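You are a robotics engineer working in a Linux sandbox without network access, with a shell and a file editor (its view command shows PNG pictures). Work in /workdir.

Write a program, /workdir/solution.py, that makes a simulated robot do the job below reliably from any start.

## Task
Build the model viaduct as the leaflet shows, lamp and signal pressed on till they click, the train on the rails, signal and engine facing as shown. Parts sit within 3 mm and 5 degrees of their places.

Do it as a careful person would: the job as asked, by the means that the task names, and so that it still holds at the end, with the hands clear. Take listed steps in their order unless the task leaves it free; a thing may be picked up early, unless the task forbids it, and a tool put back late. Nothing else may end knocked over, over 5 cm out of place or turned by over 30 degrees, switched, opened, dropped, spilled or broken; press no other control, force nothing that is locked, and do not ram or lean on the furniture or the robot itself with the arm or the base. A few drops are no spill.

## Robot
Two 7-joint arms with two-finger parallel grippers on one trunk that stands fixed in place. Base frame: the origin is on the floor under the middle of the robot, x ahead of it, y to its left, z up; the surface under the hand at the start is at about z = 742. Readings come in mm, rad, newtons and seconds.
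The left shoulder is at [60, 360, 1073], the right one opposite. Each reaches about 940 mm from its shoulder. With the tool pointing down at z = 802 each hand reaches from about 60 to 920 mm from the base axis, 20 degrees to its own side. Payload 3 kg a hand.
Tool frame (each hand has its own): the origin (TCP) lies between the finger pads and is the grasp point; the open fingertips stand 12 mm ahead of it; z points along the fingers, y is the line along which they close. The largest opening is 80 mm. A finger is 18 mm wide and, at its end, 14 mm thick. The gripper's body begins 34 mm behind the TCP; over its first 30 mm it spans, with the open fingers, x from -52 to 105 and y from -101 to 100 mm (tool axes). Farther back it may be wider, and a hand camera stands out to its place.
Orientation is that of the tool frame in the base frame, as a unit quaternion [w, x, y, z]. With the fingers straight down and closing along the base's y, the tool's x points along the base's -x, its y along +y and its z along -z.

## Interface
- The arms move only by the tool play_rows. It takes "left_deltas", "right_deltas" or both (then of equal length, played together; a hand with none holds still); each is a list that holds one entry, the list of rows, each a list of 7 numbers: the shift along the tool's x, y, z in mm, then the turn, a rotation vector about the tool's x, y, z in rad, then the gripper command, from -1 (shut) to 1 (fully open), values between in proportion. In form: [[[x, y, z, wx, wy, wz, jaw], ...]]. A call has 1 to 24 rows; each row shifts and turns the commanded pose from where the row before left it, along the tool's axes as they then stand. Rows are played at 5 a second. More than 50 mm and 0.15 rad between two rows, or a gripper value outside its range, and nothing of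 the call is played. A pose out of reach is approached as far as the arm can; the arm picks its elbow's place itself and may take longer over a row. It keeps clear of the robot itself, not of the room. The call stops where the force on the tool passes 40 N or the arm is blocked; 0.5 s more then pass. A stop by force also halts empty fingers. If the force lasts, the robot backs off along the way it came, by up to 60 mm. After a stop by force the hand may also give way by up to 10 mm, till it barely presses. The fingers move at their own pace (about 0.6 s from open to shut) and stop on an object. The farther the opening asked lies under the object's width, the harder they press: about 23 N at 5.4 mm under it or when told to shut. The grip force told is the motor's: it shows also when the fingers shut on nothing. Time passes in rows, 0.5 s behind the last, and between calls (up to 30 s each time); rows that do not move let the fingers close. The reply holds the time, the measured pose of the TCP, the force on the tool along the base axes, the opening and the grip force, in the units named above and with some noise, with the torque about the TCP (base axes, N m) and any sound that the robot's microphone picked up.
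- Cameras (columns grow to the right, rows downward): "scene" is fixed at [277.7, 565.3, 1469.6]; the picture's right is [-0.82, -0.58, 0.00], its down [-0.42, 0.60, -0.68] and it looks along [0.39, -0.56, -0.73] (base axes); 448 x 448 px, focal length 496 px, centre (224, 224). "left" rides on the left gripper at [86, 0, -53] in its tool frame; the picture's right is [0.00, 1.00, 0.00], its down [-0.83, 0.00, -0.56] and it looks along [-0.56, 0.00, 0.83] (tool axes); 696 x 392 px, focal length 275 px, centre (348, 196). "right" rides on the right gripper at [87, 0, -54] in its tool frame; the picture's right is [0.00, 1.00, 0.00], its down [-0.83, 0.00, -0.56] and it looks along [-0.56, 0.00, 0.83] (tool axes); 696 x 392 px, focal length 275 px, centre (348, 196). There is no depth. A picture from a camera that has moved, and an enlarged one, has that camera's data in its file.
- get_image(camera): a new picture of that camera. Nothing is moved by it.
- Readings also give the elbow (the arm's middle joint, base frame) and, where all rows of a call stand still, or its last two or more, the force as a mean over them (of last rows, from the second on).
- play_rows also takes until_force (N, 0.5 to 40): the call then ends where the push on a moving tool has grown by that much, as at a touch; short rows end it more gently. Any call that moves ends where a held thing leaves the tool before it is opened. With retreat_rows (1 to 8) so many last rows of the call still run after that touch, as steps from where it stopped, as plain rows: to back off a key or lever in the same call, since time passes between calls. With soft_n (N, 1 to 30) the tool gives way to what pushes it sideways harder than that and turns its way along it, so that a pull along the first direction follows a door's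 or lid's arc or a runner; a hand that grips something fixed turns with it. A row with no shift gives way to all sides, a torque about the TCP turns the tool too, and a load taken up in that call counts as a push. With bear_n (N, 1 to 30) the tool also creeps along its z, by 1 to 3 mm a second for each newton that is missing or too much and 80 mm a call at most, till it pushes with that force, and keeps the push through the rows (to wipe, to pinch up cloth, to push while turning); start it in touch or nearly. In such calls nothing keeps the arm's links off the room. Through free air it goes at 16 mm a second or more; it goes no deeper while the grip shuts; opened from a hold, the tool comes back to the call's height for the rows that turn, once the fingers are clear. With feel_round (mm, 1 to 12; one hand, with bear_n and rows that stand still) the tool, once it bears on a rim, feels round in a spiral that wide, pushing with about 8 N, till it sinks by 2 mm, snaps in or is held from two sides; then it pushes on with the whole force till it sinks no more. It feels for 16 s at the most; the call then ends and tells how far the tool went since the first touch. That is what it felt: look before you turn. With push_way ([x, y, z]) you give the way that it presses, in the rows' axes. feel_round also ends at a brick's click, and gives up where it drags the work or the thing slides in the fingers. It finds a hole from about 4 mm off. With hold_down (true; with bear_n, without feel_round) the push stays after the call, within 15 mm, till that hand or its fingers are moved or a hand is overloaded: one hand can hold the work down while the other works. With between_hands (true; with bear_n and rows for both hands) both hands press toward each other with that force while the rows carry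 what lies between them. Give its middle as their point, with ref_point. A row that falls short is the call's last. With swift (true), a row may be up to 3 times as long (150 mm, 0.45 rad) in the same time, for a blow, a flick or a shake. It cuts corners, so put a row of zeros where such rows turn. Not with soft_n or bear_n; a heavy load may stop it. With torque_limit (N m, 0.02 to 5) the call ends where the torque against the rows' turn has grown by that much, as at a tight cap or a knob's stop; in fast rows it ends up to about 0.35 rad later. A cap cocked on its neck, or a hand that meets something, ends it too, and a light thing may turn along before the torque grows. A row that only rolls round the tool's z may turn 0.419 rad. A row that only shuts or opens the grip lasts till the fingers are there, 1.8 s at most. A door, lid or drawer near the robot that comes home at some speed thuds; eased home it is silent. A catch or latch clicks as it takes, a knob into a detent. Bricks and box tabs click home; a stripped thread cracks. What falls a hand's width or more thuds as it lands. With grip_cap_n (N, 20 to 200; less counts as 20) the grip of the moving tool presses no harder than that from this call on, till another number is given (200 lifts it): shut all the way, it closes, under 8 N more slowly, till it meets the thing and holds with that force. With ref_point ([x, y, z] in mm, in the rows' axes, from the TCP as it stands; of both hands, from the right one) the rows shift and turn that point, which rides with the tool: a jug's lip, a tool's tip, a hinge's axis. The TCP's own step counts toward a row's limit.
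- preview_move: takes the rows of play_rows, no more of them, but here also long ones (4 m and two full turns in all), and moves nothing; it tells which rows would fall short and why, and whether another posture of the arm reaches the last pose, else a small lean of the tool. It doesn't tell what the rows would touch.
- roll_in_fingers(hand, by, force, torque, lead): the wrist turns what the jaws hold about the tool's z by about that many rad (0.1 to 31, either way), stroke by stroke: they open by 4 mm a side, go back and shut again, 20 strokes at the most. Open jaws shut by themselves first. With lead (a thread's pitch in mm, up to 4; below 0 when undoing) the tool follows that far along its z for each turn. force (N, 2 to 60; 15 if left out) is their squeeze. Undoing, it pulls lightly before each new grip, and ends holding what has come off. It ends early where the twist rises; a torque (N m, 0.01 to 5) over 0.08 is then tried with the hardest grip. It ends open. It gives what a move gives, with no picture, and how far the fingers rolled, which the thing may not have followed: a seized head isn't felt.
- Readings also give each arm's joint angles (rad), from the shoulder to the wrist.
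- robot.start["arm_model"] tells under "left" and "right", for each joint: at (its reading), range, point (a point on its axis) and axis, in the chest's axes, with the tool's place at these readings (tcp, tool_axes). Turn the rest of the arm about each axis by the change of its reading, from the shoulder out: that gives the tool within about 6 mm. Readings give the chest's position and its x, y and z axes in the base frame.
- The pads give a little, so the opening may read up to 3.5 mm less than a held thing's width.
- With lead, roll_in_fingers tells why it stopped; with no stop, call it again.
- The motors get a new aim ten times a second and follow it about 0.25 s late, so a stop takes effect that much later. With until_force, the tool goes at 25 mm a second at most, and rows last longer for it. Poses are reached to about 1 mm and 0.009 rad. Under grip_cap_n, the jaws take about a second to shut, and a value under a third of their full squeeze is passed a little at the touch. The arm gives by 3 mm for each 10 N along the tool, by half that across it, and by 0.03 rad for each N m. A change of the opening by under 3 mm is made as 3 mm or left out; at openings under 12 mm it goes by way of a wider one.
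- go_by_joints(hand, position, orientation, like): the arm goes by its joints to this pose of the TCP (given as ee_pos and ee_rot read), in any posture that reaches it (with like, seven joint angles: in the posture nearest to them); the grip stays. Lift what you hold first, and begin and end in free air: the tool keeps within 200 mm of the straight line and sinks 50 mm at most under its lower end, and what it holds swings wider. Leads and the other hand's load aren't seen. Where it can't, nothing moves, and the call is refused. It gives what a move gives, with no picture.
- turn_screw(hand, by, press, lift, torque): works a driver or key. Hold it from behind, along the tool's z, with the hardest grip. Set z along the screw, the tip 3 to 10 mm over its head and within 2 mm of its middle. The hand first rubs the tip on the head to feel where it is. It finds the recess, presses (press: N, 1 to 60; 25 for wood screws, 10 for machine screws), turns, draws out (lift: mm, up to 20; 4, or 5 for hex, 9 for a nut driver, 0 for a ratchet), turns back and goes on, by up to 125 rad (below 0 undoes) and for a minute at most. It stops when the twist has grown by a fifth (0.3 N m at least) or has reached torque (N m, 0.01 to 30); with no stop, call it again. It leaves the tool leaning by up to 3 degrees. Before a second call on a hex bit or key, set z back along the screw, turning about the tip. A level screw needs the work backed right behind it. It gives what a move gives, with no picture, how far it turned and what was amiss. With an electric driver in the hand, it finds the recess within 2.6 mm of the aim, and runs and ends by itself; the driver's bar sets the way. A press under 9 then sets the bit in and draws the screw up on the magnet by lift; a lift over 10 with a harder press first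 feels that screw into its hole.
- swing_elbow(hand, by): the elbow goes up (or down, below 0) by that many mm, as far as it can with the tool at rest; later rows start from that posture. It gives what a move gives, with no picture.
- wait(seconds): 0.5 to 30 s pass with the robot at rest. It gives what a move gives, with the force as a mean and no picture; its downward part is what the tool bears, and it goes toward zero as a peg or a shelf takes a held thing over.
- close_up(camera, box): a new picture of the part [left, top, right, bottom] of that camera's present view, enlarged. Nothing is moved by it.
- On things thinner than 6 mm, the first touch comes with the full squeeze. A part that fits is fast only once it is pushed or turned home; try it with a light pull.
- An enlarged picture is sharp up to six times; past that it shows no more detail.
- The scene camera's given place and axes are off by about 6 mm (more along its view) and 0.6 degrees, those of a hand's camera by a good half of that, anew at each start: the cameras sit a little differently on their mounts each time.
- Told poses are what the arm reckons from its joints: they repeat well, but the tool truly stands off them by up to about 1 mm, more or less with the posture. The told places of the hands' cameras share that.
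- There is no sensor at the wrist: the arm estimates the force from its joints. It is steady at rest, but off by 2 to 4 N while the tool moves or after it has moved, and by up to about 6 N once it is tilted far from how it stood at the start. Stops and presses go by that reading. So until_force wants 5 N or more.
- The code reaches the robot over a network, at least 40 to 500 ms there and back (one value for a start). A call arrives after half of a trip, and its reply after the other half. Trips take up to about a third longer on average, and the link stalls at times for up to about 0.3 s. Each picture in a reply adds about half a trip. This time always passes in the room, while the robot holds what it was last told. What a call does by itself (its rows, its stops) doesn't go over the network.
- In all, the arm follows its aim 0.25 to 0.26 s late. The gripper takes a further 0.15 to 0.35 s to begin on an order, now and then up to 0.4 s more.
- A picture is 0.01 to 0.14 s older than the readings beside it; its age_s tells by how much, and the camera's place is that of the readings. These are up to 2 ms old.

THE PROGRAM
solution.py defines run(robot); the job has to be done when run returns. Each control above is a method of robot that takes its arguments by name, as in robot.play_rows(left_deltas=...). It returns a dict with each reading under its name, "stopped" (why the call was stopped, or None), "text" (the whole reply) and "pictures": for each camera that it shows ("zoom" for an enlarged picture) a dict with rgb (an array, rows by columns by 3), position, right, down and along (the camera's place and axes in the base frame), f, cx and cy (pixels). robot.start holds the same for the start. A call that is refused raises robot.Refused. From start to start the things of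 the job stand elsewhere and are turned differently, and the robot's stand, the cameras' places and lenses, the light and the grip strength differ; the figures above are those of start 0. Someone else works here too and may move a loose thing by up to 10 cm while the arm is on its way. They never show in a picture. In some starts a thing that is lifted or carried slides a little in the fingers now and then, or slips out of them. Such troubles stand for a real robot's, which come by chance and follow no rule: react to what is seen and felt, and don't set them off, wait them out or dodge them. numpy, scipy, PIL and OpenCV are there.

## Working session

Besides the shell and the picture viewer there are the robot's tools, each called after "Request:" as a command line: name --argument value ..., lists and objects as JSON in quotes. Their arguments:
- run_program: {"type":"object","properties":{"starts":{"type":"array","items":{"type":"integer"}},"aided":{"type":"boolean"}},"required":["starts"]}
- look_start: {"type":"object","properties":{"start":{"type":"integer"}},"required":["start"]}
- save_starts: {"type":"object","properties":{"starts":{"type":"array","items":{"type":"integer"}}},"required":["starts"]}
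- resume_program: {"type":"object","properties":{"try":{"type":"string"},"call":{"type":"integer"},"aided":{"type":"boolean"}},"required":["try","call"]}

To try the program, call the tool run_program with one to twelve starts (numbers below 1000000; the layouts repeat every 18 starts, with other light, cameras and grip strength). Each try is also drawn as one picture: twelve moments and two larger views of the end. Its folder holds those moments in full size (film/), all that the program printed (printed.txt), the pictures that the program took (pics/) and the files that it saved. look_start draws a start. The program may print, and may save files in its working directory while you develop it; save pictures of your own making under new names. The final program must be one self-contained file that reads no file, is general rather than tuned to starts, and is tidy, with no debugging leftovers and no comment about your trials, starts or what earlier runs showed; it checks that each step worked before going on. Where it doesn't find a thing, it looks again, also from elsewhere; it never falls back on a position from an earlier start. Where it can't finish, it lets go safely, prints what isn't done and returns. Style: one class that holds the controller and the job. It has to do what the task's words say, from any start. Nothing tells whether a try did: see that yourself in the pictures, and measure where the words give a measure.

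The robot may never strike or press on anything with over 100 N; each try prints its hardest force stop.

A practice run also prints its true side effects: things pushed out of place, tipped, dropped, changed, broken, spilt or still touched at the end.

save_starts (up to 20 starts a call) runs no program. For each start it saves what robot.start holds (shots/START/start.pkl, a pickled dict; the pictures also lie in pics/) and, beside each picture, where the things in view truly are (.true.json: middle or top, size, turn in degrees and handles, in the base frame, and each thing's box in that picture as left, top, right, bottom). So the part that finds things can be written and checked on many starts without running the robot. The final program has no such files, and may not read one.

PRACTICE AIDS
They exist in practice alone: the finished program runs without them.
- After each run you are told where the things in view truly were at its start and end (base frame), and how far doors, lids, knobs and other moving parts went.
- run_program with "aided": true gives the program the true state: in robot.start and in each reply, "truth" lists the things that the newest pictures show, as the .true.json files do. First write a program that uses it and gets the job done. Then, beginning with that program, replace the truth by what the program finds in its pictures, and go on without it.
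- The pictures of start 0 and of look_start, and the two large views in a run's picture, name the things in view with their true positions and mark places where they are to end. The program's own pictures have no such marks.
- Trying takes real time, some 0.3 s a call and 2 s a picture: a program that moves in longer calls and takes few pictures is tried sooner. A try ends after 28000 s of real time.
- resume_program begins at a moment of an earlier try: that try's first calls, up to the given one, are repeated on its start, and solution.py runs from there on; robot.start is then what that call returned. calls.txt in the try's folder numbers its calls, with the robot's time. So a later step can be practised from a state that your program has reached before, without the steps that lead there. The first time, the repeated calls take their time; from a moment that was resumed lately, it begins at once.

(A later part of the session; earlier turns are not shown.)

```bash
cd /workdir; ls; wc -l src/*.py; grep -n "def " src/60_job.py
```

```text
build.py
cal.pkl
chk.sh
d1.py
d10.py
d11.py
d12.py
d13.py
d14.py
d15.py
d16.py
d17.py
d18.py
d19.py
d2.py
d20.py
d21.py
d22.py
d23.py
d24.py
d25.py
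d26.py
d27.py
d28.py
d29.py
d3.py
d30.py
d31.py
d32.py
d33.py
d34.py
d35.py
d36.py
d37.py
d38.py
d39.py
d4.py
d40.py
d41.py
d42.py
d43.py
d44.py
d45.py
d46.py
d47.py
d48.py
d49.py
d5.py
d50.py
d51.py
d52.py
d53.py
d54.py
d55.py
d56.py
d57.py
d58.py
d59.py
d6.py
d60.py
d61.py
d62.py
d63.py
d64.py
d65.py
d66.py
d67.py
d68.py
d7.py
d8.py
d9.py
debug.py
dev.py
dims.py
e1.py
e70.py
e71.py
e72.py
e73.py
e74.py
e75.py
e76.py
e77.py
e78.py
e79.py
e80.py
e81.py
e82.py
e83.py
ed.py
judge.py
lg.sh
lib0.py
lint.py
mkset.py
mkset2.py
o1.txt
o2.txt
p40.py
p41.py
p42.py
p43.py
p44.py
p45.py
p46.py
p47.py
p48.py
p49.py
p50.py
p51.py
p52.py
p53.py
pics
pp.py
probe_head.py
reflow.py
runs
runsA.txt
runsB.txt
sheet.py
shots
showfit.py
sim.py
sm.sh
solution.py
src
src_013
src_015
src_018
src_019
src_021
src_029
src_031b
src_033
src_035
src_036
src_038
src_040
src_pre
src_tmp0
src_tmp2
start0
t_bear.py
t_col.py
t_col2.py
t_det.py
t_dims.py
t_false.py
t_far.py
t_feat.py
t_feat2.py
t_hut.py
t_ik.py
t_leaf.py
t_load.py
t_miss.py
t_plan.py
t_plan64.py
t_refit.py
t_same.py
t_score.py
t_score2.py
t_score3.py
t_shut.py
t_surv.py
t_surv2.py
t_surv3.py
t_surv4.py
t_why.py
tab.py
v
vw.py
zf.py
zoomfit.py
    85 src/00_head.py
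   198 src/10_solids.py
   203 src/20_kit.py
   172 src/30_fit.py
   441 src/35_find.py
    55 src/40_arm.py
   362 src/50_grasp.py
  1072 src/60_job.py
  2588 total
12:def other_hand(hand):
19:    def __init__(self, robot):
48:    def things(self, but=()):
53:    def cloud(self, but=()):
56:    def built(self):
59:    def loose(self, kind=None):
63:    def lost(self):
67:    def missed(self):
71:    def on_model(self, point):
74:    def lose(self, part):
79:    def doubt(self, part):
84:    def enter(self, part, slot):
87:    def unseat(self, part):
91:    def move_model(self, frame):
98:    def tool(self, hand):
102:    def gap(self, hand):
105:    def deltas(self, hand, way):
111:    def gets_through(self, hand, poses):
118:    def play(self, hand, poses, **options):
138:    def check_load(self, hand):
146:    def move(self, hand, *targets):
153:    def rise(self, hand, height):
156:    def back_off(self, hand):
160:    def feel_toward(self, hand, target, force, step, slack=np.inf):
171:    def set_jaws(self, hand, opening):
182:    def way_to(self, hand, target, room=0.3):
206:    def laden_skin(self, hand):
210:    def go(self, hand, target):
215:    def travel(self, hand, target):
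227:    def wound_up(self, hand):
232:    def straighten(self, hand, target=None):
250:    def park(self, hand):
260:    def look(self, hand, points=None, zoom=1.0):
283:    def views_from(self, hand, spots, zoom, most=6):
298:    def find_bench(self):
313:    def sweep(self, hand, swing=0):
321:    def calibrate_camera(self, hand):
339:    def survey(self):
348:    def find_all(self, above, views):
358:    def find_lost(self, views, layer, area, usual=False, level=TABLE_Z):
383:    def times_fooled(self, kind, frame):
388:    def seated(self, views, part, slot, goal):
395:    def review(self, views):
409:    def review_part(self, views, part):
423:    def bears_others(self, slot):
428:    def look_around(self, spot, swing):
435:    def search_in(self, views, area, swing=0):
445:    def follow_hints(self, swing):
458:    def look_closely(self, part, spot, swing, hint=None):
477:    def look_for_lost(self, swing):
491:    def measure_loose(self, hand, part):
509:    def measure_load(self, hand, view):
516:        def worth(fit):
533:    def measure_model(self, views, slot):
561:    def cloud_at_turn(self, slot, part):
569:    def free_spots(self, kind, cloud, aside=False):
578:        def worth(spot):
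589:    def costs_at(self, kind, frame, grasps, cloud, seating=False):
592:    def take_costs(self, part, grasps, cloud):
596:    def options(self, part, slot, grasps):
606:    def grasps_for(self, part, slot, makeshift):
614:    def plan(self, options, spot=None, early=False):
637:    def best_plan(self, parts, slot, early=False):
659:    def plan_hand_over(self, part, slot):
685:    def cheapest_take(self, part, cloud):
689:    def last_slot_for(self, part):
692:    def move_aside(self, part):
695:    def clear_away(self, part, slot):
698:    def lift_out(self, slot):
707:    def dig_out(self, part):
718:    def dismantle(self):
726:    def rescue(self, part, slot):
738:    def next_move(self, slot):
765:    def take(self, plan):
790:    def grip(self, hand, part, grasp, target):
800:    def look_at_load(self, hand, around=()):
808:    def release(self, hand):
814:    def set_down(self, hand, frame):
830:    def hand_over(self, plan):
845:    def line_up(self, hand, slot, twin, views, height):
867:    def land(self, hand, target, height, force=7, step=1.5, depth=2.5, slack=3):
876:    def seat(self, hand, slot, target, height):
888:    def has_swung(self, hand):
894:    def find_stud(self, hand, target, height):
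899:    def find_groove(self, hand, target, height):
913:    def outlooks(self, hand, slot, over):
920:    def build_in(self, hand, slot, twin):
939:    def press_on(self, hand):
957:    def check_built_in(self, hand, slot, part, goal):
966:    def advance(self, slot):
986:    def inspect(self):
994:    def put_away(self, hand):
1013:    def withdraw(self):
1024:    def recover(self, spot, swing):
1030:    def build(self):
1057:    def run(self):
1071:def run(robot):
```

```bash
cd /workdir; sed -n 1,560p src/60_job.py
```

```text
# ---------------------------------------------------------------- the controller and the job

HANDS = ('left', 'right')
SIDE = {'left': 1, 'right': -1}
BENCH = (300, -620, 1040, 620)
REGRASP_COST = 9.0
PLAY = np.repeat([1.5, 0.01], 3)
INSPECTIONS = [number for number, step in enumerate(STEPS) if step[0] in ('deck', 'wagon')] + [len(STEPS)]
FELL_SHORT = 'the arm fell short'


def other_hand(hand):
    return HANDS[1 - HANDS.index(hand)]


class ViaductBuilder:
    """Finds the kit's parts and builds them in. A step that goes amiss raises RuntimeError and is tried anew."""

    def __init__(self, robot):
        self.robot = robot
        self.setbacks = (RuntimeError, ValueError, IndexError, robot.Refused)
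        self.reading = start = robot.start
        self.kit = make_kit()
        chest = pose(start['chest position'], np.array(start['chest axes']).T)
        self.arms = {hand: make_arm(start['arm_model'][hand], chest) for hand in HANDS}
        self.aim = {hand: self.tool(hand) for hand in HANDS}
        self.opening = dict.fromkeys(HANDS, 80.0)
        self.mount = {hand: inverse(self.tool(hand)) @ told_camera(start['pictures'][hand]) for hand in HANDS}
        self.mount_error = {hand: pose() for hand in HANDS}
        self.grey = dict.fromkeys(HANDS, MAT_COLOUR)
        self.parked = dict.fromkeys(HANDS, False)
        self.load = {}
        self.phantoms = []
        self.hints = []
        self.mishaps = Counter()
        self.random = np.random.default_rng(0)
        self.clicked = self.inspected = False
        self.mat = None
        self.fixtures = np.zeros((0, 3))
        self.base = SimpleNamespace(kind=self.kit['base'], frame=None, slot=None)
        self.parts = [SimpleNamespace(kind=self.kit[name], frame=None, slot=None, last_seen=None,
                                      vain_searches=0, early_moves=0, pressed=False) for name, _, _ in STEPS]
        self.slots = [SimpleNamespace(number=number, kind=self.kit[name], place=pose(at, turn(Z, heading)), part=None)
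                      for number, (name, at, heading) in enumerate(STEPS)]

    # ------------------------------------------------------------ what stands where

    def things(self, but=()):
        """The base and the parts that stand somewhere known, as (shape, pose) pairs."""
        return [(thing.kind, thing.frame) for thing in (self.base, *self.parts)
                if thing.frame is not None and not any(thing is other for other in but)]

    def cloud(self, but=()):
        return np.vstack([self.fixtures, *(apply(frame, kind.skin) for kind, frame in self.things(but))])

    def built(self):
        return [slot for slot in self.slots if slot.part]

    def loose(self, kind=None):
        return [part for part in self.parts
                if not part.slot and part.frame is not None and (kind is None or part.kind is kind)]

    def lost(self):
        return [part for part in self.parts
                if part.frame is None and all(part is not load.part for load in self.load.values())]

    def missed(self):
        """The lost parts that are searched for at once; the search for the others waits till they are needed."""
        return [part for part in self.lost() if part.last_seen is not None and part.vain_searches < 3]

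    def on_model(self, point):
        return (np.abs(apply(inverse(self.base.frame), point)) < (*self.base.kind.high[:2], 160)).all()

    def lose(self, part):
        """Notes that a part is not where it was thought to be."""
        self.unseat(part)
        part.last_seen, part.frame, part.vain_searches = apply(part.frame, part.kind.centre), None, 0

    def doubt(self, part):
        """As lose, for a part that may never have been where it was thought to be."""
        self.lose(part)
        self.phantoms.append((part.kind, part.last_seen))

    def enter(self, part, slot):
        slot.part, part.slot, part.frame = part, slot, self.base.frame @ slot.place

    def unseat(self, part):
        if part.slot:
            part.slot.part = part.slot = None

    def move_model(self, frame):
        self.base.frame = frame
        for slot in self.built():
            slot.part.frame = frame @ slot.place

    # ------------------------------------------------------------ moving

    def tool(self, hand):
        w, x, y, z = self.reading[hand + '_ee_rot']
        return pose(self.reading[hand + '_ee_pos'], Rotation.from_quat([x, y, z, w]).as_matrix())

    def gap(self, hand):
        return self.reading[hand + '_finger_gap']

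    def deltas(self, hand, way):
        """The robot's argument for the rows that lead from each pose of a way to the next."""
        jaw = self.opening[hand] / 40 - 1
        rows = [[*twist_between(pose(), inverse(a) @ b).tolist(), jaw] for a, b in zip(way, way[1:])]
        return {hand + '_deltas': [rows]}

    def gets_through(self, hand, poses):
        """Whether the arm, from the posture that it has, can follow the poses."""
        way = [self.aim[hand], *poses[::-1 - len(poses) // 24][::-1]]
        with suppress(self.robot.Refused):
            return 'every row is in reach' in self.robot.preview_move(**self.deltas(hand, way))['text']
        return False

    def play(self, hand, poses, **options):
        """Moves the tool through the poses, a row each; gives the reason if it was stopped on the way."""
        self.parked[hand] = False
        for first in range(0, len(poses), 24):
            way = [self.aim[hand], *poses[first:first + 24]]
            self.reading = self.robot.play_rows(**self.deltas(hand, way), **options)
            stopped, tool = self.reading['stopped'], self.tool(hand)
            self.clicked |= 'snap' in self.reading['text']
            self.aim[hand] = aim = nearest_on_way(way, tool) if stopped else way[-1]
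            note_play(self, hand, way[1:], options) #D
            miss = twist_between(aim, tool)
            if not options and np.linalg.norm(self.reading[hand + '_force']) < 6:
                self.aim[hand] = twisted(aim, miss - miss.clip(-PLAY, PLAY) * np.repeat([0.6, 1], 3), aim[:3, 3])
            if not stopped and (np.abs(miss) > 5 * PLAY).any():
                stopped = FELL_SHORT
            self.check_load(hand)
            if stopped:
                return stopped
        return None

    def check_load(self, hand):
        load = self.load.get(hand)
        if load and (self.gap(hand) < max(1.0, load.width - 12) or 'left the tool' in (self.reading['stopped'] or '')):
            del self.load[hand]
            load.part.frame = self.tool(hand) @ load.offset
            self.lose(load.part)
            raise RuntimeError(f'the {load.part.kind.name} slipped out of the fingers')

    def move(self, hand, *targets):
        """Goes slowly and straight through a few poses near to things; any touch is a mishap."""
        stops = [self.aim[hand], *targets]
        stopped = self.play(hand, [tool for a, b in zip(stops, stops[1:]) for tool in line(a, b, 8)], until_force=10)
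        if stopped:
            raise RuntimeError('the hand met something')

    def rise(self, hand, height):
        self.play(hand, line(self.aim[hand], shifted(self.aim[hand], height * Z), 10))

    def back_off(self, hand):
        """Slides the open fingers off whatever is between them."""
        self.play(hand, line(self.aim[hand], shifted(self.aim[hand], 45 * way_off(self.aim[hand])), 10))

    def feel_toward(self, hand, target, force, step, slack=np.inf):
        """Goes toward a pose till the push grows by the force; tells whether it got within 'slack' mm of its height.

        The force reading wanders, so a stop short of that counts only if it happens again.
        """
        for _ in range(2):
            self.play(hand, line(self.aim[hand], target, step), until_force=force)
            if self.tool(hand)[2, 3] - target[2, 3] < slack:
                return True
        return False

    def set_jaws(self, hand, opening):
        """Opens or shuts the fingers; an order that they don't follow is given again with another width."""
        before = self.gap(hand)
        for change in (0, 4, 0, 8, 0):
            self.opening[hand] = opening + (change if opening < 70 else -change)
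            self.play(hand, [self.aim[hand]])
            if abs(self.gap(hand) - opening) < max(3.2, abs(before - opening) - 2):
                self.opening[hand] *= opening > 0
                return
        raise RuntimeError('the fingers do not follow')

    def way_to(self, hand, target, room=0.3):
        """Poses that lead to a target from above, where the hand and its load keep 'room' mm from all else."""
        arm, start, load, other = self.arms[hand], self.aim[hand], self.load.get(hand), other_hand(hand)
        opening = round(max(self.gap(hand), self.opening[hand]))
        carried = [(HAND_BODY, pose()), (fingers(opening), pose())] + ([(load.part.kind, load.offset)] if load else [])
        cloud = self.cloud()
        if other in self.load:
            cloud = np.vstack([cloud, apply(self.aim[other], self.laden_skin(other))])
        if not keeps_clear(carried, [shifted(target, rise * Z) for rise in range(0, 100, 12)], cloud, room):
            return None
        far = np.linalg.norm(target[:2, 3] - start[:2, 3]) > 80
        if load and far:
            way = low_way(arm, start, target, self.laden_skin(hand), cloud, self.mat, 12 + 0.12 * load.part.kind.radius)
            if followable(arm, [start, *way]):
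                return way
        over = partial(way_over, arm, carried=carried, cloud=cloud,
                       floor=110 * (far and not load), step=25 if load else 45)
        way = over(start, target)
        if way is None and solve_arm(arm, [target])[1][0] > 0:
            midway = pose((520, 200 * SIDE[hand], 960), turn(Y, 180))
            legs = [over(start, midway), over(midway, target)]
            way = None if None in legs else legs[0] + legs[1]
        return way

    def laden_skin(self, hand):
        load = self.load[hand]
        return np.vstack([hand_skin(load.opening), apply(load.offset, load.part.kind.skin)])

    def go(self, hand, target):
        """Goes to a pose over whatever is in the way, with the other hand out of the way."""
        self.park(other_hand(hand))
        self.travel(hand, target)

    def travel(self, hand, target):
        """Goes to a pose; where the arm's posture won't allow that, it is straightened first."""
        stopped, way = FELL_SHORT, self.way_to(hand, target)
        if way and (self.wound_up(hand) < 0.9 or hand in self.load and self.gets_through(hand, way)):
            stopped = self.play(hand, way)
        if stopped == FELL_SHORT:
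            self.straighten(hand)
            way = self.way_to(hand, target)
            stopped = self.play(hand, way) if way else 'there is no clear way for the hand'
        if stopped:
            raise RuntimeError(stopped)

    def wound_up(self, hand):
        """How far (rad) the shoulder is turned from the elbow-up posture that all planning reckons with."""
        angles, room, _ = solve_arm(self.arms[hand], [self.aim[hand]])
        return abs(angles[0, 0] - self.reading[hand + '_joint angles'][0]) if room[0] > 0.02 else np.pi

    def straighten(self, hand, target=None):
        """Takes the arm, high over the bench, by its joints into the elbow-up posture."""
        goals = [pose((x, y * SIDE[hand], 1040), turn(Y, 180))
                 for x, y in ((540, 250), (480, 80), (600, 380), (440, 300))]
        self.rise(hand, max(0, 1030 - self.aim[hand][2, 3]))
        for _ in range(3):
            for goal in goals if target is None else [target, *goals]:
                x, y, z, w = Rotation.from_matrix(goal[:3, :3]).as_quat().tolist()
                like = solve_arm(self.arms[hand], [goal])[0][0].tolist()
                with suppress(self.robot.Refused):
                    self.reading = self.robot.go_by_joints(hand=hand, position=goal[:3, 3].tolist(),
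                                                           orientation=[w, x, y, z], like=like)
                    note('straighten', hand, self.reading['stopped']) #D
                    self.aim[hand] = self.tool(hand)
                    return self.check_load(hand)
            self.play(hand, line(self.aim[hand], part_way(self.aim[hand], goals[0], 0.5), 25))
        raise RuntimeError('the arm cannot be straightened')

    def park(self, hand):
        if not self.parked[hand]:
            target = pose((380, 480 * SIDE[hand], 1060), turn(Y, 180))
            self.travel(hand, target)
            if self.wound_up(hand) > 0.45:
                self.straighten(hand, target)
            self.parked[hand] = True

    # ------------------------------------------------------------ looking

    def look(self, hand, points=None, zoom=1.0):
        """A picture from a hand's camera: its middle enlarged by the zoom, or enlarged to just show the points."""
        full = self.robot.start['pictures'][hand]
        size = np.array(full['rgb'].shape[1::-1], float)
        middle = size / 2
        if points is not None:
            camera = self.tool(hand) @ self.mount[hand] @ self.mount_error[hand]
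            pixels = project(SimpleNamespace(camera=camera, f=full['f'], centre=middle), points)[0].clip(0, size)
            zoom = np.clip(min(size / (np.ptp(pixels, axis=0) + 50)), 1, 3.5)
            middle = ((pixels.min(0) + pixels.max(0)) / 2).clip(size / 2 / zoom, size - size / 2 / zoom)
        if zoom > 1.1:
            frame = np.r_[middle - size / 2 / zoom, middle + size / 2 / zoom].clip(0, np.r_[size, size])
            picture = self.robot.close_up(camera=hand, box=frame.tolist())['pictures']['zoom']
        else:
            picture = self.robot.get_image(camera=hand)['pictures'][hand]
        camera = told_camera(picture)
        held = self.load.get(hand)
        gap = held.width if held else self.gap(hand)
        tool = camera @ inverse(self.mount[hand])
        view = make_view(picture, camera @ self.mount_error[hand], tool, gap, self.grey[hand])
        note_view(self, hand, view, picture, gap) #D
        return view

    def views_from(self, hand, spots, zoom, most=6):
        """Pictures from the first of the spots (point, heading, slant, distance) that the hand can get to."""
        self.park(other_hand(hand))
        views = []
        for point, heading, slant, distance in spots:
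            targets = (looking_at(point, heading + swing, slant, distance, self.mount[hand])
                       for swing in (0, 30, -30, 60, -60))
            target = next((target for target in targets if self.way_to(hand, target, 15)), None)
            if target is not None:
                self.travel(hand, target)
                views.append(self.look(hand, zoom=zoom))
            if len(views) == most:
                break
        return views

    def find_bench(self):
        """Finds the mat and, roughly, the base."""
        for hand, x, y in (('left', 680, 0), ('right', 720, 0), ('left', 620, 120), ('right', 620, -120)):
< truncated lines 301-309 >
...   self.fixtures = find_leaflets(layer, BENCH, self.mat)
                return
        raise RuntimeError('the base is nowhere to be seen')

    def sweep(self, hand, swing=0):
        """Pictures from above of the hand's half of the mat, in a near and a far row."""
        near, right, far, left = self.mat
        ys = (right + left) / 2 + SIDE[hand] * np.array([0.04, 0.25, 0.46]) * (left - right)
        spots = [((near + 55, y, TABLE_Z), swing, 14, 400) for y in ys]
        spots += [((far - 70, y, TABLE_Z), swing + 180, 5, 420) for y in ys[::-1]]
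        return self.views_from(hand, spots, 1.7)

    def calibrate_camera(self, hand):
        """Learns from looks at the base how the camera sits on its mount; gives the slanted and the upright looks."""
        for swing in (0, 20, -20):
            spots = [(self.base.frame[:3, 3], SIDE[hand] * heading + swing, slant, distance)
                     for heading, slant, distance in ((0, 34, 330), (-70, 34, 300), (-20, 15, 280), (50, 45, 290))]
            slanted, above = self.views_from(hand, spots, 1.6), self.sweep(hand, swing)
            error, frame, misfit = calibrate(slanted + above, self.base.kind, self.base.frame, (14, 7, 3))
            note('calibrate', hand, len(slanted), len(above), error[:3, 3], misfit, frame) #D
            if misfit < 1.6:
                self.mount_error[hand] = error
                self.grey[hand] = np.median([view.grey for view in above or slanted], axis=0)
                for view in slanted + above:
                    view.camera = view.camera @ error
                self.base.frame = right_way_round(slanted, self.base.kind, frame)
                return slanted, above
            self.find_bench()
        raise RuntimeError('the base cannot be measured')

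    def survey(self):
        self.find_bench()
        slanted, above = (left + right for left, right in zip(*map(self.calibrate_camera, HANDS)))
        self.find_all(above, above + slanted)
        self.follow_hints(0)
        if self.lost():
            self.search_in(self.sweep('left', 25) + self.sweep('right', 25), BENCH)
        note_world(self) #D

    def find_all(self, above, views):
        layer = cache(partial(plan_layer, above, BENCH))
        self.mat = find_mat(layer, BENCH)
        leaflets = find_leaflets(layer, BENCH, self.mat)
        area = self.mat + (-110, -50, 50, 50)
        layer = cache(partial(plan_layer, above, area))
        self.find_lost(views, layer, area, usual=True)
        self.find_lost(views, layer, area)
        self.fixtures = np.vstack([leaflets, find_strangers(above, self.things(), self.mat)])

    def find_lost(self, views, layer, area, usual=False, level=TABLE_Z):
        """Searches the pictures for parts never seen, lying in their usual way, or for all lost parts, lying in any.

        Matches that are too poor to rely on are kept as hints.
        """
        for large in (True, False):
            lost = [part for part in self.lost() if (part.kind.name in ('deck', 'arch', 'track')) == large
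                    and (part.last_seen is None or not usual)]
            found = []
            for name in sorted({part.kind.name for part in lost}):
                kind = self.kit[name]
                rests = [rest for rest in kind.rests if not usual or (rest[2, 2] > 0.9) != (name in POSTS)]
                wanted = sum(part.kind is kind for part in lost)
                found += search(views, layer, area, kind, rests, self.things(), level, 2 + wanted)
            found = [(sureness - 0.07 * self.times_fooled(kind, frame), kind, frame) for sureness, kind, frame in found]
            for sureness, kind, frame in sorted(found, key=lambda item: -item[0]):
                part = next((part for part in lost if part.kind is kind and part.frame is None), None)
                if part and not overlaps(kind, frame, self.things()):
                    if sureness > (SURE + 0.1 * (kind.radius > 70) if usual else VERY_SURE + 0.15):
                        near = best_views(views, frame[:3, 3], 4)
                        part.frame = settle_lengthwise(near, kind, frame, self.things())[0]
                        note('found', kind.name, sureness, part.frame) #D
                    else:
                        self.hints.append((sureness, kind, frame))

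    def times_fooled(self, kind, frame):
        """How often a part of this kind was expected at this place and wasn't there."""
        middle = apply(frame, kind.centre)
        return sum(other is kind and np.linalg.norm(middle - spot) < 0.6 * kind.radius for other, spot in self.phantoms)

    def seated(self, views, part, slot, goal):
        """How surely (0 to 1) the pictures show a part in a slot: at the goal, or where they show the slot."""
        frame, sureness = settle(views, part.kind, goal, self.things([part]), 3, loose=3)
        note_fit('built', views[0], part.kind, frame, sureness, goal) #D
        return sureness * (sureness > 0.2 and (sits_at(part.kind, frame, goal)
                                               or sits_at(part.kind, frame, self.measure_model(views, slot))))

    def review(self, views):
        """Checks the model and all parts against the pictures, as far as they show them."""
        near = best_views(views, self.base.frame[:3, 3], 4)
        if colour_match(near, self.base.kind, self.base.frame, self.things([self.base]))[1] > 0.25:
            self.measure_model(near, self.slots[0])
        for part in reversed(self.parts):
            near = [] if part.frame is None else best_views(views, apply(part.frame, part.kind.centre))
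            if not near or colour_match(near, part.kind, part.frame, self.things([part]))[1] < 0.55:
                continue
            if not (part.slot and self.bears_others(part.slot)):
                self.review_part(near, part)
            elif settle(near, part.kind, part.frame, self.things([part]), 3, loose=3)[1] < 0.4 * SURE:
                self.lose(part)

    def review_part(self, views, part):
        enough = SURE + 0.05 if part.kind.name in TRAIN else SURE - 0.08
        for slot in self.slots:
            if slot.kind is part.kind and (slot.part is None or slot.part is part):
                goal = nearest_twin(part.kind, self.base.frame @ slot.place, part.frame)
                if farthest_apart(part.kind, part.frame, goal) < 9 and self.seated(views, part, slot, goal) > enough:
                    part.frame = self.base.frame @ slot.place
                    return
        self.unseat(part)
        part.frame, sureness = settle(views, part.kind, part.frame, self.things([part]))
        note('review', part.kind.name, sureness, part.frame) #D
        if sureness < SURE - 0.08 + 0.25 * (height_over_table(part.kind, part.frame) > 5):
            self.lose(part)

    def bears_others(self, slot):
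        """Whether other built parts keep a part from being lifted out of the slot, or lowered into it."""
        above = [apply(other.place, other.kind.skin) for other in self.built() if other.place[2, 3] > slot.place[2, 3]]
        return any(gap_between(slot.kind, shifted(slot.place, 3 * Z), cloud, 0) < -1 for cloud in above)

    def look_around(self, spot, swing):
        """Reviews the surroundings of a spot and searches them for lost parts."""
        point = np.r_[spot[:2], TABLE_Z]
        spots = [(point, heading + swing, slant, 360) for heading, slant in ((0, 22), (90, 12), (180, 10), (0, 45))]
        views = self.views_from('left' if point[1] > 0 else 'right', spots, 1.5, 3)
        self.search_in(views, area_about(point, 190), swing)

    def search_in(self, views, area, swing=0):
        """Reviews what the pictures show, and searches them for lost parts: on the table and on the model."""
        self.review(views)
        layer = cache(partial(plan_layer, views, area))
        self.find_lost(views, layer, area, usual=True)
        tops = {slot.place[2, 3] + slot.kind.high[2] for slot in self.built() if slot.kind.name in ('arch', 'track')}
        for height in (0, self.base.kind.high[2], *sorted(tops)):
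            self.find_lost(views, layer, area, level=TABLE_Z + height)
        self.follow_hints(swing)

    def follow_hints(self, swing):
        """Takes a closer look at the one or two places where each lost part is most likely to be."""
        hints, self.hints = sorted(self.hints, key=lambda hint: -hint[0]), []
        for part in self.lost():
            tried = []
            for sureness, kind, frame in hints:
                spot = apply(frame, kind.centre)
                wanted = kind is part.kind and part.frame is None and sureness > (0.08, 0.12, 1)[len(tried)]
                fresh = all(np.linalg.norm(spot[:2] - other[:2]) > 20 + kind.radius / 2 for other in tried)
                if wanted and fresh and not overlaps(kind, frame, self.things()):
                    tried.append(spot)
                    self.look_closely(part, spot, swing, frame)

    def look_closely(self, part, spot, swing, hint=None):
        """Looks for a lost part at a spot from close by: in its slot, or lying or leaning on whatever is there."""
        kind = part.kind
        angles = ((0, 25), (70, 20), (-70, 20), (180, 8), (-30, 48), (30, 55))
        spots = [(spot, heading + swing, slant, 170 + kind.radius) for heading, slant in angles]
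        views = self.views_from('left' if spot[1] > 0 else 'right', spots, 1.4, 4)
        fits = [(0.0, None)]
        for slot in self.slots if views else ():
            goal = self.base.frame @ slot.place
            if slot.kind is kind and not slot.part and np.linalg.norm(apply(goal, kind.centre) - spot) < 25:
                fits.append((1.15 * self.seated(views, part, slot, goal), goal))
        if views and max(sureness for sureness, _ in fits) < VERY_SURE + 0.1:
            fits.append(search_closely(views, kind, spot, self.things(), hint))
        sureness, part.frame = max(fits, key=lambda fit: fit[0])
        note('closely', kind.name, spot, len(views), [round(float(fit[0]), 2) for fit in fits], part.frame) #D
        if sureness < SURE - 0.12:
            self.phantoms.append((kind, spot))
            part.frame = None

    def look_for_lost(self, swing):
        """Looks for each lost part where it was last seen, and if need be all over the bench."""
        for part in self.lost():
            if part.frame is None and part.last_seen is not None and self.on_model(part.last_seen):
                self.look_closely(part, part.last_seen, swing)
            if part.frame is None and part.last_seen is not None:
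                self.look_around(part.last_seen, swing)
        if self.lost():
            self.search_in(self.sweep('left', swing) + self.sweep('right', swing), BENCH, swing)
        for part in self.lost():
            part.vain_searches += 1
        if self.lost():
            raise RuntimeError(f'the {self.lost()[0].kind.name} is nowhere to be seen')

    def measure_loose(self, hand, part):
        """Takes a close look at a part that lies about; tells by how many mm it was elsewhere than thought."""
        kind, others = part.kind, self.things([part])
        view = self.look(hand, apply(part.frame, kind.corners))
        frame, sureness = settle_lengthwise([view], kind, part.frame, others, loose=3)
        note_fit('loose', view, kind, frame, sureness, part.frame) #D
        fooled = self.times_fooled(kind, part.frame)
        if sureness < (SURE if fooled % 2 else VERY_SURE + 0.2):
            frame, sureness = better_match(view, kind, frame, sureness, others)
            note('better', sureness, frame) #D
        frame = right_way_up([view], kind, frame, others)
        if sureness < SURE - 0.05 * min(2, fooled):
            self.doubt(part)
            raise RuntimeError(f'the {kind.name} is not where it was')
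        moved = farthest_apart(kind, frame, part.frame)
        part.frame = frame
        return moved

    def measure_load(self, hand, view):
        """Updates how the held part sits in the fingers, unless the picture hardly shows it."""
        load = self.load[hand]
        kind, thought = load.part.kind, view.tool @ load.offset
        if colour_match([view], kind, thought, self.things())[1] < 0.1:
            return

        def worth(fit):
            frame, sureness = fit
            climb = (frame @ inverse(load.offset))[2, 3] - view.tool[2, 3]
            return sureness - min(0.28, 0.03 * farthest_apart(kind, frame, thought)) - 0.12 * max(0, climb - 1)

        fits = [fit_in_hand(view, kind, view.tool @ pose(side * Y) @ load.offset, self.things(), reach)
                for side in (0, -1, 1) for reach in (0, 2.5, 7)]
        if max(map(worth, fits)) < SURE - 0.05:
            guesses = (view.tool @ pose(slide * Z, turn(Y, swing)) @ load.offset
                       for slide in (0, 9) for swing in range(-75, 76, 15))
            fits += [fit_in_hand(view, kind, guess, self.things(), 7) for guess in guesses]
        frame, sureness = max(fits, key=worth)
        note_fit('load', view, kind, frame, sureness, thought) #D
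        if sureness < (0.4 * SURE if farthest_apart(kind, frame, thought) < 15 else SURE + 0.05):
            raise RuntimeError(f'the {kind.name} has shifted in the fingers')
        load.offset = inverse(view.tool) @ frame

    def measure_model(self, views, slot):
        """Updates the model's pose; gives the slot's pose as told by the parts next to it."""
        members = [(self.base.kind, pose())]
        members += [(other.kind, other.place) for other in self.built() if other is not slot]
        others = self.things([self.base, *(other.part for other in self.built())])
        whole = assembly(members)
        for reaches in ((4,), (12, 4), (30, 10, 4)):
            frame = self.base.frame
            for reach in reaches:
                frame = slide_to_edges(views, whole, frame, others, level_moves(whole, reach), reach)
            leeway = stiffness_of((3, 3, 1.5), (0.3, 0.3, 2))
            frame, support, _ = snap_to_edges(views, whole, frame, others, leeway, spreads=(1.2, 0.6))
            if support > 0.45 + 0.05 * (len(reaches) - 1):
                break
        else:
            note_fit('model', views[-1], whole, frame, support, self.base.frame) #D
            raise RuntimeError('the model is not where it was')
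        self.move_model(frame)
        near = [place[2, 3] + form.high[2] > slot.place[2, 3] - 25 for form, place in members]
        others += [(form, frame @ place) for (form, place), close in zip(members, near) if not close]
        supports = assembly([member for member, close in zip(members, near) if close])
        leeway = stiffness_of((0.7, 0.7, 0.5), (0.3, 0.3, 0.5))
        site, support, _ = snap_to_edges(views, supports, frame, others, leeway, spreads=(0.6, 0.3, 0.2))
        note_fit('site', views[-1], supports, site, support, frame) #D
        return site @ slot.place

    # ------------------------------------------------------------ planning
```

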